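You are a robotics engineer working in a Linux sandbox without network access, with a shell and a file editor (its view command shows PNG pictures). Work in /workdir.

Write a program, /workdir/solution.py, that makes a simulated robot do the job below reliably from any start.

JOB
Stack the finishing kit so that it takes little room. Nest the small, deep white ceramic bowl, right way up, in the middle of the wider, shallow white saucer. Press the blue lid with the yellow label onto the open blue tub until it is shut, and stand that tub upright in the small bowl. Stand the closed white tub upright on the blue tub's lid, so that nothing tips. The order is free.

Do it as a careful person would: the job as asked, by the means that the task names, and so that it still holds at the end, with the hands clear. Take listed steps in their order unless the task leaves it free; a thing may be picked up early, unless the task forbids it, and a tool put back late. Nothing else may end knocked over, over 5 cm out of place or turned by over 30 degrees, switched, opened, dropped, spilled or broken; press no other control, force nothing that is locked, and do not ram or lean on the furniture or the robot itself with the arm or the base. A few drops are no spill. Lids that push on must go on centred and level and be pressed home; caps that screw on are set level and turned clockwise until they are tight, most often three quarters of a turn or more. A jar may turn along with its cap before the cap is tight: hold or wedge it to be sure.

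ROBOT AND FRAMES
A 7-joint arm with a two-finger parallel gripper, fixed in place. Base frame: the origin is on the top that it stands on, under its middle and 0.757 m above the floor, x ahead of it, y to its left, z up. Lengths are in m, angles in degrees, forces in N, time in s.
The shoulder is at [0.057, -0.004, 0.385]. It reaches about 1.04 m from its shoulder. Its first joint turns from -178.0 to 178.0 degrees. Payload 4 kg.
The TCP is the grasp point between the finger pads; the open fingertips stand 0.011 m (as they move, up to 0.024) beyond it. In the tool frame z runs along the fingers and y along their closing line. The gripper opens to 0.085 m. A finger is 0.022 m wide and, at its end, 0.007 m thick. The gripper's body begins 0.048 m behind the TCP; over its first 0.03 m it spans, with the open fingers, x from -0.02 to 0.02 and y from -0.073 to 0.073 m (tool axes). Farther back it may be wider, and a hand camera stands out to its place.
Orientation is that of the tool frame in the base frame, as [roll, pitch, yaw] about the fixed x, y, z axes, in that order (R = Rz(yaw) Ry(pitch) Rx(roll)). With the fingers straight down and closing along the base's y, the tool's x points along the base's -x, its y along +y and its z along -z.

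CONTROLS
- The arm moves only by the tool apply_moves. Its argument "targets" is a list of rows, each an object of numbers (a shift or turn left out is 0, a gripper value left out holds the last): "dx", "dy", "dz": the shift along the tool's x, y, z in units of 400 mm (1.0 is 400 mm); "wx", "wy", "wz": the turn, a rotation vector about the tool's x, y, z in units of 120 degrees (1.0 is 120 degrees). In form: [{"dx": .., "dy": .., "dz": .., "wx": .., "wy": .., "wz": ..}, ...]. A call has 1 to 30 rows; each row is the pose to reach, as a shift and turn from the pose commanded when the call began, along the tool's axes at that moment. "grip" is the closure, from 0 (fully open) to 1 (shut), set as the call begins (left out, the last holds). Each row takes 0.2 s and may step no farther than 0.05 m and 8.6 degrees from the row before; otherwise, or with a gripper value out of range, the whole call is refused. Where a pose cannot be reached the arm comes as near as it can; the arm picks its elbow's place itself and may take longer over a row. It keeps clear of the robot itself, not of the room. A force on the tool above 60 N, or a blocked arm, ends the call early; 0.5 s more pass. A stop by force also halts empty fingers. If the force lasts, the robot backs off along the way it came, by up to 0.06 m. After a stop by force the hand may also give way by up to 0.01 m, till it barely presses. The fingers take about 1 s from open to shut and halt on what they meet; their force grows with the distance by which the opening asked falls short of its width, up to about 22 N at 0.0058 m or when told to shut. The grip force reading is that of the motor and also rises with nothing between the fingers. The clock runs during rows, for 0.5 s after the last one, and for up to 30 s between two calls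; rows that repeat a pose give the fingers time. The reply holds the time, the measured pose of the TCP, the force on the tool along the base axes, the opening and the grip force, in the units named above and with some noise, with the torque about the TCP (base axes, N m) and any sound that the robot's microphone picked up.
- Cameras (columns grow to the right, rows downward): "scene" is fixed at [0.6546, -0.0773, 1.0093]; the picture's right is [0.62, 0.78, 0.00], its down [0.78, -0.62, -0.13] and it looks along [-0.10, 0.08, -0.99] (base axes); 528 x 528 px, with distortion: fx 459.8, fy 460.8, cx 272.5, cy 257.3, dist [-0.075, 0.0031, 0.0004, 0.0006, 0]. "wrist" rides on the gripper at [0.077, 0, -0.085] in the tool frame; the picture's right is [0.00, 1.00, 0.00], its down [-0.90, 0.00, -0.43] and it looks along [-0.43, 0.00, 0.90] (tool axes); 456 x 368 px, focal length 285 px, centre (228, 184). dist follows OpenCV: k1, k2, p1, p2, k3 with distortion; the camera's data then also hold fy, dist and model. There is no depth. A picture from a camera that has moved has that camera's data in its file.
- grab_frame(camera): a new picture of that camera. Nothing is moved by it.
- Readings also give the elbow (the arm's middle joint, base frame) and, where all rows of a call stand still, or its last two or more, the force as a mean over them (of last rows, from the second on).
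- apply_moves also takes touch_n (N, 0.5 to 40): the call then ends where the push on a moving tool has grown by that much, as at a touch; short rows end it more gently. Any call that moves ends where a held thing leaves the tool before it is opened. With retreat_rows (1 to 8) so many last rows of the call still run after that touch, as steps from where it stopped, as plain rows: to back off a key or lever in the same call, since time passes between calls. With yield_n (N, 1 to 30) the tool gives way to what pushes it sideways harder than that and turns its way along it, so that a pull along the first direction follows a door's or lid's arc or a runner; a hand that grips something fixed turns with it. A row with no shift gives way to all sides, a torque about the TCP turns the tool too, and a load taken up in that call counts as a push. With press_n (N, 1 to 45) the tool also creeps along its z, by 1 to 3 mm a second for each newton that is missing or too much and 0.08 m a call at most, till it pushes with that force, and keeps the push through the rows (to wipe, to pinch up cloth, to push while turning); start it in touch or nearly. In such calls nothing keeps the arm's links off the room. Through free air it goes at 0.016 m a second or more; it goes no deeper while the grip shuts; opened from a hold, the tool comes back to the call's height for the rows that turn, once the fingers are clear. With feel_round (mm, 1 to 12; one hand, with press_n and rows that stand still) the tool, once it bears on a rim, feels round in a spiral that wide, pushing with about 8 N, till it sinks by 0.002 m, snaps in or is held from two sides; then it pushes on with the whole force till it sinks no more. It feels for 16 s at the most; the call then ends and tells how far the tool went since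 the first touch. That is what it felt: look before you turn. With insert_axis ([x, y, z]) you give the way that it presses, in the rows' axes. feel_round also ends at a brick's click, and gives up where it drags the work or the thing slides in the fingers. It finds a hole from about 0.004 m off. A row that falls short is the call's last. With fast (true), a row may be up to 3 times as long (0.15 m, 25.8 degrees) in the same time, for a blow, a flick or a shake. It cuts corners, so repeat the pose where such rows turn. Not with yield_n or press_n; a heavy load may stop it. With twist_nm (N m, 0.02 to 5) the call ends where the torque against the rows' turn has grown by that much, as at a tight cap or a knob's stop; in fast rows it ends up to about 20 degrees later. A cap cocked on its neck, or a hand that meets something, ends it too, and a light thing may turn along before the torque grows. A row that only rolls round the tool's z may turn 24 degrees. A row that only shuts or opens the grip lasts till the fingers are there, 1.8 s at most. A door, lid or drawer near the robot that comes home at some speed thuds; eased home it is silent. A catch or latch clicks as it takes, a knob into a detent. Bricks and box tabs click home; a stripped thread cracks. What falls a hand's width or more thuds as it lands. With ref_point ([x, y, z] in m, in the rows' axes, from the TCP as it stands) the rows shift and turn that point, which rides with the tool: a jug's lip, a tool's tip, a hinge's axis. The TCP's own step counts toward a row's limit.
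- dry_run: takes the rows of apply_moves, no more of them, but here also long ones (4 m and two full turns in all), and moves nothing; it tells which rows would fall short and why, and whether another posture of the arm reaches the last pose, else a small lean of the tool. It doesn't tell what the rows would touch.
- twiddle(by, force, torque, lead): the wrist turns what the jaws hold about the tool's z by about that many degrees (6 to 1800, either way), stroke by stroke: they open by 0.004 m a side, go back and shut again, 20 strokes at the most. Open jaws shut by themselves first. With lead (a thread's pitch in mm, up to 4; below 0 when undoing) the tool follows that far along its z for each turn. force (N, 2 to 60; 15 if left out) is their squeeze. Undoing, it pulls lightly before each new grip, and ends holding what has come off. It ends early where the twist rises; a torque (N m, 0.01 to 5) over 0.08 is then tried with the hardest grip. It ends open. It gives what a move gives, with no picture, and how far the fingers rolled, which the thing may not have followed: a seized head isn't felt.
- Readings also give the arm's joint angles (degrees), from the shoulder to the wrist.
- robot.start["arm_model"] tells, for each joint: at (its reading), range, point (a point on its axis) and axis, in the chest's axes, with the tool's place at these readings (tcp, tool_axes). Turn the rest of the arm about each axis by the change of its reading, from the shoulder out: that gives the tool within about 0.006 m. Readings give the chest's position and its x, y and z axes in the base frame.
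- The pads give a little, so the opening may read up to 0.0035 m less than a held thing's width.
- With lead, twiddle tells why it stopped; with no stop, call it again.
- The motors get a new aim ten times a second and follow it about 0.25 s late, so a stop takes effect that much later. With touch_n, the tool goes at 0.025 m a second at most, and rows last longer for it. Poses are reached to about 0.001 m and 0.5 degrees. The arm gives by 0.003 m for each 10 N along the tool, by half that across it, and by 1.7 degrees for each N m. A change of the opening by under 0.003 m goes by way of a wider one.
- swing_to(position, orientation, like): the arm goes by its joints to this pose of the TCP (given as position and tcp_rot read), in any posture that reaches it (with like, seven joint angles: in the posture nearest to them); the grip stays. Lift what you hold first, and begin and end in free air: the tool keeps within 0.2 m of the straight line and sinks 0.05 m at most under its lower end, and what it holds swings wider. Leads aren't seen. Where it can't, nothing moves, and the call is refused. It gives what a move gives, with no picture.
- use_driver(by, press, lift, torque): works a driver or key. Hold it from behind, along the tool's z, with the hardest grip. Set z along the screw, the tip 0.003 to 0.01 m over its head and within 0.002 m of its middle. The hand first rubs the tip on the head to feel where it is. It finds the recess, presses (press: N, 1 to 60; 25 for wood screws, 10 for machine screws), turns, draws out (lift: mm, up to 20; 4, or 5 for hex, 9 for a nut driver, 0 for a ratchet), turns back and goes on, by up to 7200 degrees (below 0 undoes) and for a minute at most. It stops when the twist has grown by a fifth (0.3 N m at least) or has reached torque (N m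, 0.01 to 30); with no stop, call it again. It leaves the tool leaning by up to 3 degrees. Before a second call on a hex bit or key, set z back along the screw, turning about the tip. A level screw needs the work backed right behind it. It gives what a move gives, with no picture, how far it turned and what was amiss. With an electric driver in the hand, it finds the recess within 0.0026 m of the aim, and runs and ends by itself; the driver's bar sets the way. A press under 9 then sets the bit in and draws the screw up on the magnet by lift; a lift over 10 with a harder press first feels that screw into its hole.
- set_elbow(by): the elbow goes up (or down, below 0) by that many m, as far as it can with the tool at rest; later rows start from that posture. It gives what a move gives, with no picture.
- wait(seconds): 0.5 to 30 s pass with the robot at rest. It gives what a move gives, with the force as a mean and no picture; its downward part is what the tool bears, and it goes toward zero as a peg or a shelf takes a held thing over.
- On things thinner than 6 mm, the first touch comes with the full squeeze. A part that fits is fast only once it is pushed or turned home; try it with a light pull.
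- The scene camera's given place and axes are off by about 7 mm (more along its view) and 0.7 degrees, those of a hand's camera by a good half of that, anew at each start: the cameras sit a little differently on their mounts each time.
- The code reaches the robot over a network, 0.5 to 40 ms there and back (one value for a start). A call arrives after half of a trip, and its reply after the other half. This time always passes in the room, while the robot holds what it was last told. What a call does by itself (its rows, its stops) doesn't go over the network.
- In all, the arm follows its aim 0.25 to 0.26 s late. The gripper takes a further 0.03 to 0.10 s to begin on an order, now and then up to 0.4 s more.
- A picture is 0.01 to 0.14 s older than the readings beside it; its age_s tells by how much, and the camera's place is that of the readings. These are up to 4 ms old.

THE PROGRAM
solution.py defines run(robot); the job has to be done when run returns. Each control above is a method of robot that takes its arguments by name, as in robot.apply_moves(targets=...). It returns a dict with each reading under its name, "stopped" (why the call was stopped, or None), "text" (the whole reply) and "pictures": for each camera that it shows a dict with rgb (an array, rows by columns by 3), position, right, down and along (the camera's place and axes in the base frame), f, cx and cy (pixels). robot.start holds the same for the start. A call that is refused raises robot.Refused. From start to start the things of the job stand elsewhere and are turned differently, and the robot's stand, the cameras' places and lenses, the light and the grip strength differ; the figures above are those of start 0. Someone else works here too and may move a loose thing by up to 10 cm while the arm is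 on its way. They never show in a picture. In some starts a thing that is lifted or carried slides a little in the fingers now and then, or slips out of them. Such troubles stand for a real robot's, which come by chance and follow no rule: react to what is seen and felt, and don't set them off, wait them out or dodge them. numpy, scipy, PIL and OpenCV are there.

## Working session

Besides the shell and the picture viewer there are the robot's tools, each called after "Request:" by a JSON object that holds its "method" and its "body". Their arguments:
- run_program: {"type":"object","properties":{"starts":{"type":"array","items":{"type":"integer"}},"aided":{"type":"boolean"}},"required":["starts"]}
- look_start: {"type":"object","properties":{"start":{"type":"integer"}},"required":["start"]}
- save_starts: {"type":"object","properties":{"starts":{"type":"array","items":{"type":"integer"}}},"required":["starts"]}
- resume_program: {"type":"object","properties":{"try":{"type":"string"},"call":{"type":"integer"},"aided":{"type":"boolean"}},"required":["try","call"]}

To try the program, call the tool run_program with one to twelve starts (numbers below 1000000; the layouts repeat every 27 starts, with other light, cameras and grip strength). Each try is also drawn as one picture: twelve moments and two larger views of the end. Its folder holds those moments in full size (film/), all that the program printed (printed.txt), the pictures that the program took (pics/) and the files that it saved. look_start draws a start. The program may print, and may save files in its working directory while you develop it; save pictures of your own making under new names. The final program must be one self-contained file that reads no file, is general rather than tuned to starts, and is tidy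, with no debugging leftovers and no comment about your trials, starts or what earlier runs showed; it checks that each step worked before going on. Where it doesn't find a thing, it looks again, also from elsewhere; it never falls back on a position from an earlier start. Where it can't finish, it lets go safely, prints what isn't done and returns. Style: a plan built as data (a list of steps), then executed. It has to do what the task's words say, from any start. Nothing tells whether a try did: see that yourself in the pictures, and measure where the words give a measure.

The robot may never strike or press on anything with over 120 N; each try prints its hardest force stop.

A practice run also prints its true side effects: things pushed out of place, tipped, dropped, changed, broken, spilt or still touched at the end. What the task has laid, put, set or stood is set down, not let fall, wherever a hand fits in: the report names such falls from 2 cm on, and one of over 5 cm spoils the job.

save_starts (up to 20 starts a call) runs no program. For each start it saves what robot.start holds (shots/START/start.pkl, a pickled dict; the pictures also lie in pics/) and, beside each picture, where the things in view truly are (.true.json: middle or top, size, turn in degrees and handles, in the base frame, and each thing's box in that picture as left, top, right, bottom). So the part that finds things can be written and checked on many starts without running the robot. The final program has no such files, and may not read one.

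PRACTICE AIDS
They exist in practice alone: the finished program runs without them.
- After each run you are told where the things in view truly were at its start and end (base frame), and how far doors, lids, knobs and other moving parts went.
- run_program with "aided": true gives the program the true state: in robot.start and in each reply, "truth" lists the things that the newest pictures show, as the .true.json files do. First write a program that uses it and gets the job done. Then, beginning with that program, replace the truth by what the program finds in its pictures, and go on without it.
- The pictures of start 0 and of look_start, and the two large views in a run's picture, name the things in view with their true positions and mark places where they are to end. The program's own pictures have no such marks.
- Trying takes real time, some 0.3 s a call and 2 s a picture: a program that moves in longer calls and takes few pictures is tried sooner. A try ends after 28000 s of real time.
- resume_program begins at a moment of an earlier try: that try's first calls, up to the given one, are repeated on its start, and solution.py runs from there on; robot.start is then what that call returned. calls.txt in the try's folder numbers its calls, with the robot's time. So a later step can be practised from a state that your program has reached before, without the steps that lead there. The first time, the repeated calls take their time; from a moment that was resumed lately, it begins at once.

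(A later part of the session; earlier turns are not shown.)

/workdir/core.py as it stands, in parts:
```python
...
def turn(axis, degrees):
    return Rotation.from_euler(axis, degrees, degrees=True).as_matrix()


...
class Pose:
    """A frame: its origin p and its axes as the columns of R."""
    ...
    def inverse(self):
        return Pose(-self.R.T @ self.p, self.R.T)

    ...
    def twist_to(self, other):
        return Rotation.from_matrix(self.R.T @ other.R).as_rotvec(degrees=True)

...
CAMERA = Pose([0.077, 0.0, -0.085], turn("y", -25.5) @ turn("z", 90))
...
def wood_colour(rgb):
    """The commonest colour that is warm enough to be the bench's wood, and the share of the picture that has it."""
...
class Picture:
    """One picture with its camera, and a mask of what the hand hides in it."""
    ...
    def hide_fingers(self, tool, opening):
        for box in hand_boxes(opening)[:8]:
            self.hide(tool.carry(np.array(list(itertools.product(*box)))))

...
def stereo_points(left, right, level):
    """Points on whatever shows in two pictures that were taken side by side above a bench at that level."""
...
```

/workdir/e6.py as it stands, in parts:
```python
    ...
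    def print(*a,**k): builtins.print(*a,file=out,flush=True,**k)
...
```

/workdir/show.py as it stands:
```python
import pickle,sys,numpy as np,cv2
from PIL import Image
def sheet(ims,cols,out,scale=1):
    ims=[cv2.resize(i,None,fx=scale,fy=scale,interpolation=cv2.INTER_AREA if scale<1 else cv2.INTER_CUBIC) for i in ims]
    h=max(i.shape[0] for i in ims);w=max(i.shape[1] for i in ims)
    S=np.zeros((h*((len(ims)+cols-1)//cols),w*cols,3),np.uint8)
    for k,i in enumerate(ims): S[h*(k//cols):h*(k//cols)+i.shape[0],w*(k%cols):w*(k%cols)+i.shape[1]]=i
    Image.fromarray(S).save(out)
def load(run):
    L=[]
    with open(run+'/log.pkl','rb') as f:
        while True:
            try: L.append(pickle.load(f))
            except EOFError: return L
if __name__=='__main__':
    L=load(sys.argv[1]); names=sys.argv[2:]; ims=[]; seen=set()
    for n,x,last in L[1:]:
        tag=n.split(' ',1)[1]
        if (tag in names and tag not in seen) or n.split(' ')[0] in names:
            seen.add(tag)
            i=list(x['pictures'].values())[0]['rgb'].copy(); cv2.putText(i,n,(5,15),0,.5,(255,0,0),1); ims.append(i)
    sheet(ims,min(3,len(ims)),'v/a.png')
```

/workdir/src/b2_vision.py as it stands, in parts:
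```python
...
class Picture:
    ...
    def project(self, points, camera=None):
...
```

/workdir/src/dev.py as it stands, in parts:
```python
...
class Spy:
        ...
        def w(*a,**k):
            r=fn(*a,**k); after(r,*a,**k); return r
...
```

```bash
cd /workdir; cut -c1-175 runs/010_start0/out.txt | head -62; tail -1 runs/010_start0/out.txt; echo; cut -c1-175 runs/010_start1/out.txt | tail -n +9
```

```text
   # 6 locate blue lid [770.9, 167.3, -4.2] tilt 0.6 err [0.9, -2.8, -4.2] tt 0 [(0.99, 1.0)]
   # 8 calibrate blue lid [768.1, 166.0, -6.0] tilt 0.0 err [-1.9, -4.0, -6.0] tt 0 [(0.94, 1.0), (0.97, 1.0)]
   # 10 calibrate blue lid [775.0, 168.1, -5.8] tilt 0.0 err [5.0, -1.9, -5.8] tt 0 [(0.94, 1.0)]
   # 12 calibrate blue lid [770.3, 165.0, -6.1] tilt 0.0 err [0.3, -5.0, -6.1] tt 0 [(0.98, 1.0)]
   # 14 calibrate blue lid [773.3, 167.7, -4.7] tilt 0.0 err [3.3, -2.3, -4.7] tt 0 [(0.92, 1.0)]
   # 16 calibrate blue lid [773.7, 171.1, -6.4] tilt 0.0 err [3.7, 1.1, -6.4] tt 0 [(0.95, 1.0)]
   # 18 calibrate blue lid [768.3, 171.0, -8.7] tilt 0.0 err [-1.7, 1.0, -8.7] tt 0 [(0.97, 1.0)]
   # 20 calibrate blue lid [770.7, 167.2, -2.3] tilt 0.0 err [0.7, -2.8, -2.3] tt 0 [(1.0, 1.0)]
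   # 20 MOUNT [-4.3, 1.1, -7.7] [-0.02  0.22 -0.21] foot [769.2, 170.2, -0.0] err [-0.8, 0.2, -0.0] tt 0 miss 0.38
   # 24 locate small bowl [839.1, -78.1, 1.3] tilt 0.4 err [-0.8, 0.0, 1.3] tt 0 [(1.0, 1.0), (0.32, 0.65), (1.0, 1.0), (0.32, 0.65)]
   # 24 DONE? nest the small bowl in the saucer False
   # 29 locate saucer [635.1, -77.0, 0.7] tilt 0.4 err [-0.8, 0.0, 0.7] tt 0 [(1.0, 1.0), (1.0, 1.0), (1.0, 1.0)]
   # 29 GRIP small bowl lean 6 swing 20 [[0.2, 14.28], [0.0, -7.63]]
   # 32 relook small bowl [839.8, -78.0, -0.0] tilt 0.0 err [-0.2, 0.0, -0.0] tt 0 [(1.0, 1.0), (1.0, 1.0), (1.0, 1.0), (0.79, 0.26)]
   # 35 relook small bowl [839.4, -77.8, -0.0] tilt 0.0 err [-0.6, 0.2, -0.0] tt 0 [(0.86, 0.79), (0.86, 0.79)]
   # 37 relook small bowl [839.1, -78.3, -0.0] tilt 0.0 err [-0.9, -0.3, -0.0] tt 0 [(0.89, 0.75), (0.89, 0.75)]
   # 43 peek small bowl [583.2, -69.0, 221.7] tilt 1.4 err [0.2, 2.4, 0.7] tt 1 [(0.72, 0.6), (0.88, 0.58), (0.74, 0.58), (0.74, 0.58), (0.41, 0.44)]
   # 43 peek saucer [635.6, -76.8, -0.0] tilt 0.0 err [-0.4, 0.2, -0.0] tt 0 [(1.0, 1.0), (1.0, 1.0), (0.25, 0.72)]
   # 43 held [-0.4, -1.0, -0.0] turned [ 0.  -0.2  0. ] err [-0.4, 1.6, 0.4] tt 1
   # 45 LOWER True (np.float64(0.2183164182540191), 2) off seat [0.5, -0.0, 0.8] snap False
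   # 53 locate small bowl [635.7, -77.9, 7.4] tilt 0.1 err [-1.2, 0.1, -0.6] tt 0 [(1.0, 1.0), (0.19, 0.44), (1.0, 1.0)]
   # 53 glance saucer [635.2, -77.1, -0.0] tilt 0.0 err [-0.8, -0.1, -0.0] tt 0 [(1.0, 1.0), (1.0, 1.0)]
   # 53 DONE? nest the small bowl in the saucer True
   # 57 locate blue lid [769.2, 170.2, 3.6] tilt 0.7 err [-0.7, 0.2, 3.6] tt 0 [(0.99, 1.0)]
   # 57 DONE? press the lid onto the blue tub False
   # 61 locate open blue tub [760.2, 230.9, 2.3] tilt 0.5 err [-0.8, -0.0, 1.8] tt 0 [(0.96, 1.0), (0.96, 1.0)]
   # 61 GRIP blue lid lean 9 swing 70 [[0.73, 83.48], [0.0, 18.24]]
   # 64 relook blue lid [769.0, 171.0, 3.6] tilt 0.7 err [-1.0, 0.9, 3.6] tt 0 [(0.92, 1.0), (0.92, 1.0)]
   # 66 relook blue lid [769.0, 171.2, 3.6] tilt 0.7 err [-1.0, 1.2, 3.6] tt 0 [(0.8, 1.0), (0.79, 1.0)]
   # 68 relook blue lid [769.1, 171.4, 3.6] tilt 0.7 err [-0.9, 1.3, 3.6] tt 0 [(0.68, 1.0), (0.68, 1.0)]
   # 74 peek blue lid [707.9, 213.1, 41.0] tilt 0.3 err [-1.1, 0.1, -0.0] tt 0 [(0.62, 0.92), (0.98, 0.94), (0.99, 0.94), (0.99, 0.94)]
   # 74 peek open blue tub [759.4, 230.7, 2.3] tilt 0.5 err [-1.6, -0.2, 1.8] tt 0 [(0.57, 1.0), (0.53, 1.0)]
   # 74 held [-1.3, 0.8, 0.9] turned [ 0.3  0.  -0. ] err [0.2, 1.0, 3.0] tt 0
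   # 76 LOWER True (np.float64(0.029507273035539724), 2) off seat [0.3, 0.7, 0.4] snap False
   # 77 LOWER True (0.027, 18, 0.001) off seat [2.9, 0.7, -1.6] snap True
   # 84 locate blue lid [761.3, 231.3, 17.7] tilt 0.6 err [-0.7, 0.3, 2.7] tt 0 [(0.97, 1.0), (0.98, 1.0)]
   # 84 DONE? press the lid onto the blue tub True
   # 88 locate shut blue tub [761.3, 231.5, 3.3] tilt 0.7 err [-0.7, 0.3, 3.3] tt 0 [(0.98, 1.0), (0.98, 1.0)]
   # 88 DONE? stand the blue tub in the bowl False
   # 92 locate small bowl [635.9, -77.9, 7.5] tilt 0.1 err [-1.1, 0.1, -0.5] tt 0 [(1.0, 1.0), (0.27, 0.43), (1.0, 1.0), (0.2, 0.46)]
   # 92 glance saucer [635.4, -77.1, -0.0] tilt 0.0 err [-0.6, -0.1, -0.0] tt 0 [(0.97, 1.0), (0.97, 1.0)]
   # 92 DONE? nest the small bowl in the saucer True
   # 92 GRIP shut blue tub lean 6 swing 0 [[0.0, 18.26], [3.0, -7.71]]
   # 95 relook shut blue tub [762.0, 231.7, 3.3] tilt 0.7 err [-0.1, 0.5, 3.3] tt 0 [(0.98, 1.0), (0.98, 1.0)]
   # 97 relook shut blue tub [761.9, 231.9, 3.3] tilt 0.7 err [-0.2, 0.6, 3.3] tt 0 [(0.94, 1.0), (0.94, 1.0)]
   # 99 relook shut blue tub [762.2, 232.0, 3.3] tilt 0.7 err [0.1, 0.7, 3.3] tt 0 [(0.76, 1.0), (0.77, 1.0)]
   # 104 peek shut blue tub [583.9, -71.4, 234.1] tilt 0.8 err [-1.3, -0.3, 0.1] tt 0 [(0.72, 0.9), (0.91, 0.91), (0.88, 0.92), (0.88, 0.92)]
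   # 104 peek small bowl [636.0, -78.0, 7.5] tilt 0.1 err [-1.0, -0.0, -0.5] tt 0 [(1.0, 1.0), (1.0, 1.0), (0.37, 0.64)]
   # 104 held [-0.6, 0.2, 0.3] turned [0.2 0.1 0. ] err [-0.2, -0.2, 2.1] tt 0
   # 106 LOWER True (np.float64(0.2245969626755871), 2) off seat [0.7, 0.3, 3.6] snap True
   # 114 locate shut blue tub [635.7, -77.1, 21.1] tilt 1.6 err [-1.3, 0.4, 5.1] tt 0 [(0.99, 1.0), (0.99, 1.0)]
   # 114 DONE? stand the blue tub in the bowl False
   # 114 GRIP shut blue tub lean 0 swing 0 [[0.0, -7.63], [0.0, -7.72]]
   # 117 relook shut blue tub [637.9, -77.5, 21.1] tilt 1.6 err [0.9, -0.0, 5.1] tt 0 [(0.74, 1.0), (0.74, 1.0)]
   # 119 relook shut blue tub [638.8, -77.9, 21.1] tilt 1.6 err [1.8, -0.4, 5.1] tt 0 [(0.58, 1.0), (0.57, 1.0)]
   # 121 relook shut blue tub NONE [(0.47, 1.0), (0.47, 1.0)]
   # 121 PRINT Trying again: the shut blue tub is no longer where it was.
   # 128 locate shut blue tub [635.9, -77.2, 20.7] tilt 1.4 err [-1.1, 0.3, 4.7] tt 0 [(0.97, 1.0), (0.97, 1.0)]
   # 128 DONE? stand the blue tub in the bowl False
   # 128 GRIP shut blue tub lean 0 swing 0 [[0.0, -7.64], [0.0, -7.72]]
   # 131 relook shut blue tub [637.7, -77.7, 20.7] tilt 1.4 err [0.7, -0.2, 4.7] tt 0 [(0.77, 1.0), (0.76, 1.0)]
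   # 133 relook shut blue tub [638.4, -77.8, 20.7] tilt 1.4 err [1.3, -0.3, 4.7] tt 0 [(0.62, 1.0), (0.62, 1.0)]
   # 316 move errors mean [0.1, 0.0, -0.1, 0.2] std [0.6, 0.6, 0.5, 0.1] cpu 110 clock 623.2

   # 20 MOUNT [-0.5, 1.3, -3.2] [ 0.05 -0.22  0.1 ] foot [630.7, 369.6, -3.2] err [0.7, -0.4, -0.2] tt 0 miss 0.43
   # 24 locate small bowl [756.5, 231.0, -1.3] tilt 0.5 err [0.4, -0.1, 1.7] tt 0 [(1.0, 1.0), (0.31, 0.28), (1.0, 1.0), (0.24, 0.28)]
   # 24 DONE? nest the small bowl in the saucer False
   # 28 locate saucer [894.0, 176.7, -2.7] tilt 0.2 err [-0.0, -0.3, 0.3] tt 0 [(1.0, 1.0), (0.93, 1.0), (0.32, 0.57), (0.93, 1.0), (0.34, 0.57)]
   # 28 GRIP small bowl lean 27 swing 50 [[0.67, 68.34], [0.0, 11.96]]
   # 31 relook small bowl [756.5, 230.9, -3.2] tilt 0.0 err [0.5, -0.1, -0.2] tt 0 [(0.94, 1.0), (1.0, 0.68), (1.0, 0.68), (0.29, 0.67)]
   # 33 relook small bowl [756.8, 230.5, -3.2] tilt 0.0 err [0.8, -0.5, -0.2] tt 0 [(1.0, 0.78), (1.0, 0.78)]
   # 35 relook small bowl [756.9, 230.6, -3.2] tilt 0.0 err [0.9, -0.4, -0.2] tt 0 [(0.98, 0.69), (0.98, 0.69)]
   # 41 peek small bowl [842.6, 164.7, 44.4] tilt 1.2 err [-0.6, -2.1, -0.6] tt 1 [(0.8, 0.62), (1.0, 0.62), (0.84, 0.62), (0.84, 0.62), (0.32, 0.88)]
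   # 41 peek saucer [893.9, 176.3, -3.2] tilt 0.0 err [-0.1, -0.7, -0.2] tt 0 [(0.89, 0.62), (0.89, 0.62)]
   # 41 held [-0.4, 0.5, 0.8] turned [-0.4 -1.1  0. ] err [-0.3, -2.2, -1.2] tt 1
   # 43 LOWER True (np.float64(0.042353162760814134), 2) off seat [1.2, -0.9, -0.6] snap False
   # 50 locate small bowl [895.2, 179.1, 4.9] tilt 0.1 err [0.1, -0.9, -0.1] tt 0 [(1.0, 1.0), (0.42, 0.36), (1.0, 1.0), (0.44, 0.36)]
   # 50 glance saucer [893.8, 179.2, -3.2] tilt 0.0 err [0.8, -0.8, -0.2] tt 0 [(0.82, 1.0), (0.82, 1.0), (0.35, 0.32)]
   # 50 DONE? nest the small bowl in the saucer True
   # 54 locate blue lid [630.4, 369.7, -0.4] tilt 0.2 err [0.4, -0.3, 2.6] tt 0 [(0.99, 1.0)]
   # 54 DONE? press the lid onto the blue tub False
   # 58 locate open blue tub [459.4, 517.8, -0.2] tilt 0.4 err [0.3, -0.2, 2.3] tt 0 [(0.97, 1.0), (0.97, 1.0)]
   # 58 GRIP blue lid lean 0 swing 0 [[0.0, 32.95], [0.0, 52.37]]
   # 61 relook blue lid [631.6, 370.2, -0.4] tilt 0.2 err [1.6, 0.2, 2.6] tt 0 [(0.88, 1.0), (0.88, 1.0)]
   # 63 relook blue lid [631.6, 370.3, -0.4] tilt 0.2 err [1.7, 0.3, 2.6] tt 0 [(0.85, 1.0), (0.88, 1.0)]
   # 65 relook blue lid NONE [(0.41, 1.0), (0.42, 1.0)]
   # 65 PRINT Trying again: the blue lid is no longer where it was.
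   # 72 locate blue lid [630.5, 369.8, -0.3] tilt 0.4 err [0.6, -0.2, 2.7] tt 0 [(1.0, 1.0), (1.0, 1.0)]
   # 72 DONE? press the lid onto the blue tub False
   # 76 locate open blue tub [459.3, 517.7, -0.8] tilt 0.3 err [0.3, -0.3, 1.7] tt 0 [(0.98, 1.0), (0.98, 1.0)]
   # 76 GRIP blue lid lean 0 swing 0 [[0.0, 32.96], [0.0, 52.36]]
   # 79 relook blue lid [631.8, 370.1, -0.3] tilt 0.4 err [1.9, 0.1, 2.7] tt 0 [(0.83, 1.0), (0.85, 1.0)]
   # 81 relook blue lid [631.9, 370.5, -0.3] tilt 0.4 err [2.0, 0.5, 2.7] tt 0 [(0.68, 1.0), (0.69, 1.0)]
   # 83 relook blue lid NONE [(0.49, 1.0), (0.47, 1.0)]
   # 83 PRINT Trying again: the blue lid is no longer where it was.
   # 90 locate blue lid [630.6, 369.7, 0.1] tilt 0.3 err [0.6, -0.3, 3.1] tt 0 [(0.99, 1.0), (0.99, 1.0)]
   # 90 DONE? press the lid onto the blue tub False
   # 94 locate open blue tub [459.3, 517.7, -1.1] tilt 0.4 err [0.2, -0.2, 1.4] tt 0 [(0.99, 1.0), (0.99, 1.0)]
   # 94 GRIP blue lid lean 0 swing 0 [[0.0, 32.94], [0.0, 52.37]]
   # 97 relook blue lid [631.9, 370.2, 0.1] tilt 0.3 err [1.9, 0.3, 3.1] tt 0 [(0.78, 1.0), (0.78, 1.0)]
   # 99 relook blue lid [631.9, 370.6, 0.1] tilt 0.3 err [2.0, 0.6, 3.1] tt 0 [(0.56, 1.0), (0.56, 1.0)]
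   # 101 relook blue lid [633.2, 370.4, 0.1] tilt 0.3 err [3.2, 0.4, 3.1] tt 0 [(0.49, 1.0), (0.58, 1.0)]
   # 106 peek blue lid [425.4, 474.5, 32.4] tilt 0.3 err [1.4, -0.5, 0.4] tt 0 [(0.65, 0.9), (1.0, 0.92), (0.95, 0.92), (0.95, 0.92)]
   # 106 peek open blue tub [459.9, 518.2, -1.1] tilt 0.4 err [0.8, 0.2, 1.4] tt 0 [(0.58, 1.0), (0.58, 1.0)]
   # 106 held [-0.2, -0.1, 0.4] turned [ 0.   0.5 -0. ] err [3.5, 1.2, 3.4] tt 0
   # 108 LOWER True (np.float64(0.023318064402930976), 2) off seat [0.0, -0.6, 5.5] snap False
   # 111 peek blue lid [426.1, 475.9, 32.0] tilt 0.1 err [1.1, -1.1, 0.0] tt 0 [(0.98, 0.92), (0.98, 0.92)]
   # 111 peek open blue tub [460.1, 518.3, -1.1] tilt 0.4 err [1.1, 0.3, 1.4] tt 0 [(0.64, 1.0), (0.66, 1.0)]
   # 111 held [-0.3, -0.3, 0.4] turned [ 0.1  0.6 -0. ] err [3.2, 0.6, 3.0] tt 0
   # 113 LOWER True (np.float64(0.022936572654579757), 2) off seat [-0.4, 0.4, 5.2] snap False
   # 116 peek blue lid [425.5, 475.2, 30.0] tilt 0.1 err [0.5, -0.8, -0.0] tt 0 [(0.98, 0.92), (0.98, 0.92)]
   # 116 peek open blue tub [460.1, 518.0, -1.1] tilt 0.4 err [1.1, -0.0, 1.4] tt 0 [(0.63, 1.0), (0.64, 1.0)]
   # 116 held [-0.5, -0.2, 0.3] turned [ 0.1  0.6 -0. ] err [2.6, 0.8, 3.0] tt 0
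   # 118 LOWER True (np.float64(0.02253146696806352), 2) off seat [0.8, 0.6, 1.4] snap False
   # 119 LOWER True (0.027, 18, 0.001) off seat [0.4, 0.4, 0.4] snap True
   # 126 locate blue lid [458.5, 517.5, 14.9] tilt 0.3 err [0.5, -0.5, 2.9] tt 0 [(0.97, 1.0), (0.97, 1.0)]
   # 126 DONE? press the lid onto the blue tub True
   # 130 locate shut blue tub [458.6, 517.3, 0.6] tilt 0.3 err [0.6, -0.6, 3.6] tt 0 [(0.97, 1.0), (0.97, 1.0)]
   # 130 DONE? stand the blue tub in the bowl False
   # 134 locate small bowl [895.1, 179.2, 4.8] tilt 0.2 err [0.1, -0.8, -0.2] tt 0 [(1.0, 1.0), (0.35, 0.47), (1.0, 1.0)]
   # 134 glance saucer [893.6, 179.3, -3.2] tilt 0.0 err [0.6, -0.7, -0.2] tt 0 [(0.78, 1.0), (0.78, 1.0)]
   # 134 DONE? nest the small bowl in the saucer True
   # 134 GRIP shut blue tub lean 27 swing 0 [[0.0, 52.39], [0.0, 12.11]]
   # 137 relook shut blue tub [459.2, 517.5, 0.6] tilt 0.3 err [1.3, -0.4, 3.6] tt 0 [(1.0, 1.0), (0.99, 1.0)]
   # 139 relook shut blue tub [459.4, 517.5, 0.6] tilt 0.3 err [1.5, -0.4, 3.6] tt 0 [(0.94, 1.0), (0.94, 1.0)]
   # 141 relook shut blue tub [459.7, 517.5, 0.6] tilt 0.3 err [1.7, -0.4, 3.6] tt 0 [(0.7, 1.0), (0.71, 1.0)]
   # 146 peek shut blue tub [843.4, 169.2, 47.7] tilt 0.6 err [0.2, -0.8, -0.3] tt 0 [(0.71, 0.91), (0.94, 0.92), (0.99, 0.93), (0.99, 0.93)]
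   # 146 peek small bowl [895.3, 179.2, 4.8] tilt 0.2 err [0.3, -0.8, -0.2] tt 0 [(1.0, 0.82), (1.0, 0.82)]
   # 146 held [-0.5, -0.5, 1.7] turned [-0.3 -0.4 -0. ] err [0.7, -0.9, 2.2] tt 0
   # 148 LOWER True (np.float64(0.0414712709609425), 2) off seat [0.5, 0.6, 2.2] snap True
   # 155 locate shut blue tub [894.8, 180.3, 16.5] tilt 0.6 err [0.0, -0.7, 3.5] tt 0 [(0.99, 1.0), (0.97, 1.0)]
   # 155 glance small bowl [895.1, 179.5, 4.8] tilt 0.2 err [0.2, -0.6, -0.2] tt 0 [(1.0, 1.0), (1.0, 1.0), (0.45, 0.29)]
   # 155 DONE? stand the blue tub in the bowl True
   # 159 locate white tub [800.8, 80.2, -1.0] tilt 0.7 err [0.9, -0.1, 2.0] tt 0 [(1.0, 1.0), (0.14, 1.0), (1.0, 1.0), (0.17, 1.0)]
   # 159 DONE? stand the white tub on the blue tub False
   # 163 locate shut blue tub [894.9, 180.1, 16.7] tilt 0.7 err [0.1, -0.8, 3.7] tt 0 [(0.98, 1.0), (0.97, 1.0)]
   # 163 glance small bowl [895.3, 179.4, 4.8] tilt 0.2 err [0.3, -0.7, -0.2] tt 0 [(1.0, 1.0), (1.0, 1.0), (0.41, 0.31)]
   # 163 DONE? stand the blue tub in the bowl True
   # 163 GRIP white tub lean 42 swing -70 [[1.97, -63.82], [0.0, 12.17]]
   # 166 relook white tub [800.4, 80.1, -1.0] tilt 0.7 err [0.5, -0.2, 2.0] tt 0 [(1.0, 1.0), (1.0, 1.0)]
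   # 168 relook white tub [800.4, 79.7, -1.0] tilt 0.7 err [0.4, -0.6, 2.0] tt 0 [(1.0, 1.0), (1.0, 1.0)]
   # 170 relook white tub [800.3, 79.7, -1.0] tilt 0.7 err [0.3, -0.6, 2.0] tt 0 [(0.53, 1.0), (0.51, 1.0)]
   # 176 peek white tub [842.9, 168.1, 62.0] tilt 0.2 err [0.9, -0.9, -1.0] tt 0 [(0.53, 0.76), (0.95, 0.79), (0.88, 0.81), (0.88, 0.81), (0.25, 1.0)]
   # 176 peek shut blue tub [893.8, 179.6, 16.7] tilt 0.7 err [-1.0, -1.2, 3.7] tt 0 [(0.92, 0.74), (0.92, 0.74)]
   # 176 held [-0.5, 1.1, 0.1] turned [-0.  0.  0.] err [1.2, -1.0, 1.3] tt 0
   # 178 LOWER True (np.float64(0.025961101832543475), 2) off seat [-0.4, -0.7, -1.9] snap True
   # 185 locate white tub [892.7, 179.2, 39.2] tilt 0.1 err [0.7, -0.7, 1.2] tt 0 [(1.0, 1.0), (0.16, 0.61), (0.42, 1.0), (0.52, 0.46)]
   # 185 glance small bowl [895.2, 179.3, 4.8] tilt 0.2 err [0.2, -0.8, -0.2] tt 0 [(1.0, 1.0), (1.0, 1.0), (0.42, 0.47)]
   # 185 DONE? stand the white tub on the blue tub True
   # 185 move errors mean [0.0, -0.0, -0.0, 0.2] std [0.9, 0.8, 0.9, 0.1] cpu 67 clock 360.0
```

```bash
cd /workdir; cat > maps.py <<'EOF'
import sys,glob,numpy as np,cv2
from show import sheet
ims=[]
for run in sys.argv[1:]:
    F=sorted(glob.glob(f'runs/{run}/map*.npz'),key=lambda f:int(f.split('map')[-1][:-4]))
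    for f in (F[0],F[min(3,len(F)-1)]):
        h=np.load(f)['h'][290:500,170:430]; c=cv2.applyColorMap(np.clip(h/.1*255,0,255).astype(np.uint8),cv2.COLORMAP_TURBO)[...,::-1].copy(); c[h>.1]=255
        c=cv2.resize(c,None,fx=2,fy=2,interpolation=cv2.INTER_NEAREST); cv2.putText(c,f[5:],(5,15),0,.5,(255,255,255),1); ims.append(c)
sheet(ims,min(len(ims),4) if len(ims)>4 else 2,'v/a.png',.75 if len(ims)>4 else 1)
EOF
python3 maps.py 010_start0 010_start1
```

```text
(no output)
```

View /workdir/v/a.png

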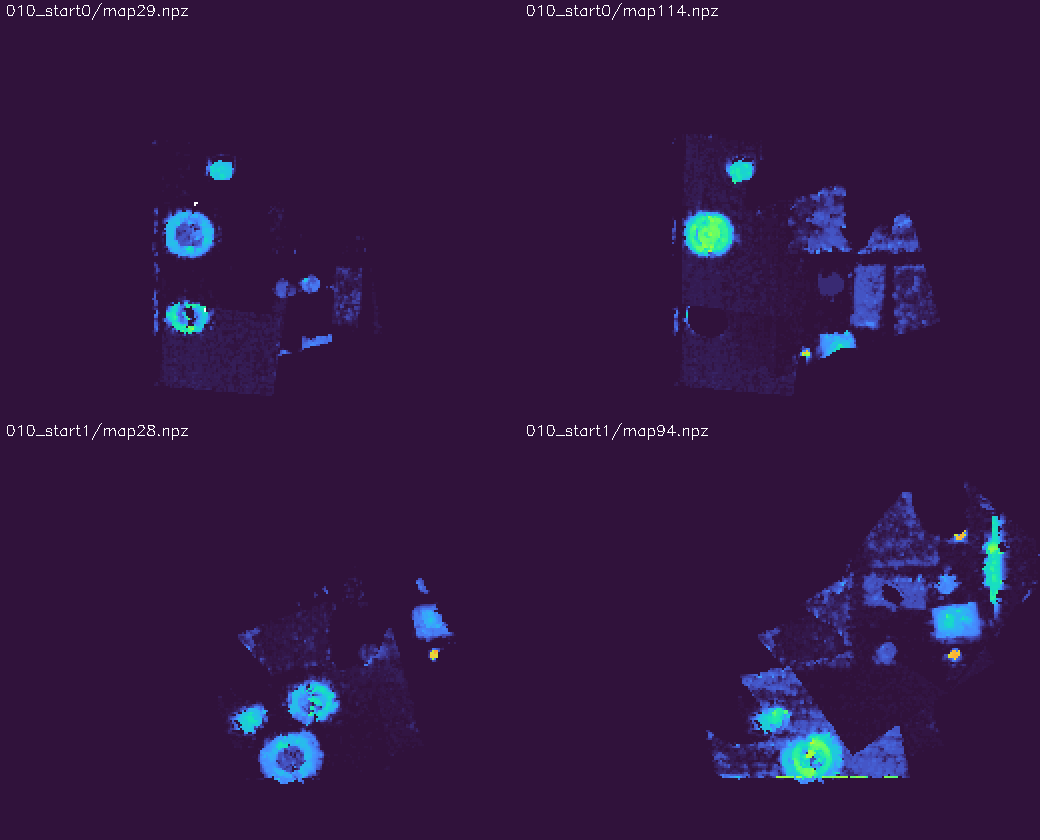

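```bash
cd /workdir; cat > lib.py <<'EOF'
from core import *
from show import load,sheet
import pickle,sys,glob,time
def toolof(last): return Pose(last['position'],turn('xyz',last['tcp_rot']))
def pics(run,prefix=''):
    m,foot,_=pickle.load(open(f'runs/{run}/mount.pkl','rb')); L=[(n,x,last) for n,x,last in load('runs/'+run)[1:] if 'wrist' in x['pictures']]
    wood=max((wood_colour(x['pictures']['wrist']['rgb']) for n,x,l in L[:8]),key=lambda w:w[1])[0]
    for n,x,last in L:
        if not n.split(' ',1)[1].startswith(prefix): continue
        p=Picture(x['pictures']['wrist'],wood,m); p.hide_fingers(toolof(last),max(last['grip_width'],0)); p.rgb=x['pictures']['wrist']['rgb']; p.age=x['pictures']['wrist']['age_s']
        p.name=n; p.n=int(n.split()[0]); p.last=last; p.truth={t['name']:t for t in x.get('truth',[])}; p.level=foot[2]
        yield p
def pairs(run):
    P=list(pics(run,'survey')); return list(zip(P[::2],P[1::2]))
EOF
python3 - <<'EOF'
from lib import *
for run in ('010_start1','010_start0'):
  for a,b in pairs(run)[:13]:
    X=stereo_points(a,b,a.level); z=X[:,2]-a.level; h,e=np.histogram(z,np.arange(-.03,.03,.001))
    d=(toolof(a.last)@CAMERA).inverse()@a.nominal; d2=(toolof(b.last)@CAMERA).inverse()@b.nominal
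    print(a.name,'mode %.0f'%(e[h.argmax()]*1000),'tall',(z>.09).sum(),'ages',a.age,b.age,'twist',a.camera.twist_to(b.camera).round(2),'base',((b.camera.p-a.camera.p)@a.camera.R*1000).round(1),'cam-tool',((d2.p-d.p)*1000).round(1),d.twist_to(d2).round(2))
EOF
```

```text
4 survey blue lid mode -1 tall 0 ages 0.102 0.081 twist [-0.01  0.02 -0.01] base [38.6  1.4 -0.9] cam-tool [ 0.  -0.2  0.1] [-0.01  0.02 -0.01]
22 survey small bowl mode -1 tall 0 ages 0.076 0.099 twist [-0.02 -0.02 -0.01] base [40.5 -0.5 -0.4] cam-tool [ 0.2 -0.1 -0.2] [-0.02 -0.02 -0.01]
26 survey saucer mode -1 tall 0 ages 0.082 0.071 twist [-0.01 -0.01 -0.02] base [40.  -0.5  0.2] cam-tool [0.5 0.2 0. ] [-0.01 -0.01 -0.02]
48 survey small bowl mode 9 tall 0 ages 0.089 0.088 twist [-0.02 -0.01  0.01] base [38.9  0.9  1. ] cam-tool [-0.3  0.1 -0.4] [-0.02 -0.01  0.01]
52 survey blue lid mode -1 tall 0 ages 0.092 0.091 twist [-0.02 -0.04  0.02] base [39.6 -0.1  0.2] cam-tool [0.3 0.3 0. ] [ 0.08 -0.04  0.02]
56 survey open blue tub mode -1 tall 0 ages 0.078 0.077 twist [-0.   -0.02  0.01] base [40.9 -0.2  0.8] cam-tool [-0.1  0.1 -0.4] [ 0.1  -0.02  0.01]
70 survey blue lid mode -1 tall 0 ages 0.089 0.078 twist [0.   0.02 0.01] base [38.5  1.5  0.1] cam-tool [-0.  -0.5 -0.1] [0.   0.02 0.01]
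74 survey open blue tub mode -1 tall 0 ages 0.091 0.09 twist [-0.02  0.01 -0.03] base [40.6 -1.5 -0.6] cam-tool [-0.  -0.5 -0.4] [-0.02  0.01 -0.03]
88 survey blue lid mode -1 tall 0 ages 0.097 0.096 twist [-0.01  0.01  0.01] base [40.4 -2.4  3.2] cam-tool [-0.3 -0.1 -0.3] [-0.01  0.01  0.01]
92 survey open blue tub mode -1 tall 0 ages 0.075 0.097 twist [-0.03  0.    0.02] base [40.5 -0.2  0.1] cam-tool [ 0.1  0.2 -0.1] [-0.03  0.01 -0.08]
124 survey blue lid mode -1 tall 0 ages 0.088 0.087 twist [-0.01  0.02 -0.  ] base [41.2 -0.3 -2.3] cam-tool [0.1 0.3 0.1] [-0.01  0.02 -0.  ]
128 survey shut blue tub mode -1 tall 0 ages 0.084 0.096 twist [0.01 0.   0.01] base [40.8 -2.4  1.2] cam-tool [ 0.2 -0.1 -0.2] [ 0.01  0.01 -0.09]
132 survey small bowl mode -1 tall 0 ages 0.1 0.089 twist [-0.01 -0.03  0.02] base [40.9  1.3  1.1] cam-tool [-0.   0.1  0. ] [-0.01 -0.03  0.02]
4 survey blue lid mode -1 tall 0 ages 0.044 0.047 twist [ 0.03 -0.01  0.01] base [41.   0.3  0.2] cam-tool [-0.1 -0.2 -0.2] [ 0.03 -0.01  0.01]
22 survey small bowl mode 0 tall 39 ages 0.053 0.023 twist [-0.03 -0.02 -0.03] base [39.3 -0.5  0.1] cam-tool [-0.3  0.   0.3] [-0.03 -0.02 -0.03]
27 survey saucer mode -1 tall 33 ages 0.032 0.046 twist [-0.01  0.01 -0.01] base [39.4  0.4  0.7] cam-tool [ 0.1 -0.4  0.2] [-0.01  0.1   0.03]
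51 survey small bowl mode -1 tall 0 ages 0.05 0.054 twist [-0.01  0.   -0.01] base [40.6 -0.5  0.7] cam-tool [-0.  -0.2  0.1] [-0.01  0.   -0.01]
55 survey blue lid mode 0 tall 0 ages 0.054 0.034 twist [ 0.03 -0.01  0.01] base [41.  -0.3 -0.9] cam-tool [ 0.2 -0.  -0.2] [ 0.03 -0.01  0.01]
59 survey open blue tub mode -1 tall 46 ages 0.033 0.026 twist [-0.01  0.01  0.01] base [40.   0.1  0.4] cam-tool [ 0.2 -0.5 -0.3] [-0.01  0.01  0.01]
82 survey blue lid mode 0 tall 0 ages 0.056 0.036 twist [0.01 0.02 0.01] base [40.7  0.9 -1.3] cam-tool [-0.4 -0.  -0.1] [0.01 0.02 0.01]
86 survey shut blue tub mode -1 tall 0 ages 0.045 0.038 twist [-0.03 -0.01  0.02] base [39.8  0.3  0.5] cam-tool [0.1 0.3 0.3] [-0.03 -0.01  0.02]
90 survey small bowl mode 1 tall 55 ages 0.028 0.054 twist [-0.04 -0.01  0.  ] base [39.9  0.1  0.7] cam-tool [-0.4 -0.3 -0.1] [-0.04 -0.01  0.  ]
112 survey shut blue tub mode 0 tall 0 ages 0.035 0.038 twist [-0.01  0.01 -0.01] base [40.2 -0.7 -0. ] cam-tool [-0.2  0.1  0. ] [-0.01  0.01 -0.01]
126 survey shut blue tub mode -1 tall 0 ages 0.032 0.025 twist [ 0.   -0.01  0.01] base [40.   0.4 -0.4] cam-tool [-0.1  0.3 -0.2] [ 0.   -0.01  0.01]
140 survey shut blue tub mode -1 tall 16 ages 0.035 0.052 twist [-0.02 -0.02  0.01] base [40.9 -1.1  0.8] cam-tool [ 0.2  0.1 -0.2] [-0.02 -0.02  0.01]
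156 survey shut blue tub mode -1 tall 0 ages 0.052 0.055 twist [-0.   -0.01  0.  ] base [39.4  0.5  0.7] cam-tool [0.2 0.3 0.1] [-0.   -0.01  0.  ]
```

```bash
cd /workdir; cat > t11.py <<'EOF'
from lib import *
ims=[]
for run,ns in (('010_start0',(22,27,90)),('010_start1',(48,))):
  for a,b in pairs(run):
    if a.n not in ns: continue
    X=stereo_points(a,b,a.level); z=a.level
    px=np.round(a.project(X)).astype(int); H=np.zeros((368,456,3),np.uint8)
    col=cv2.applyColorMap(np.clip((X[:,2]-z+.01)/.1*255,0,255).astype(np.uint8)[:,None],cv2.COLORMAP_TURBO)[:,0,::-1]; col[X[:,2]>.09]=255
    H[px[:,1].clip(0,367),px[:,0].clip(0,455)]=col
    im=a.rgb.copy(); im[a.clear<.5]//=2; im[a.clear<.5,0]+=60
    ims+=[im,H]
sheet(ims,4,'v/a.png',.85)
EOF
python3 t11.py
```

```text
(no output)
```

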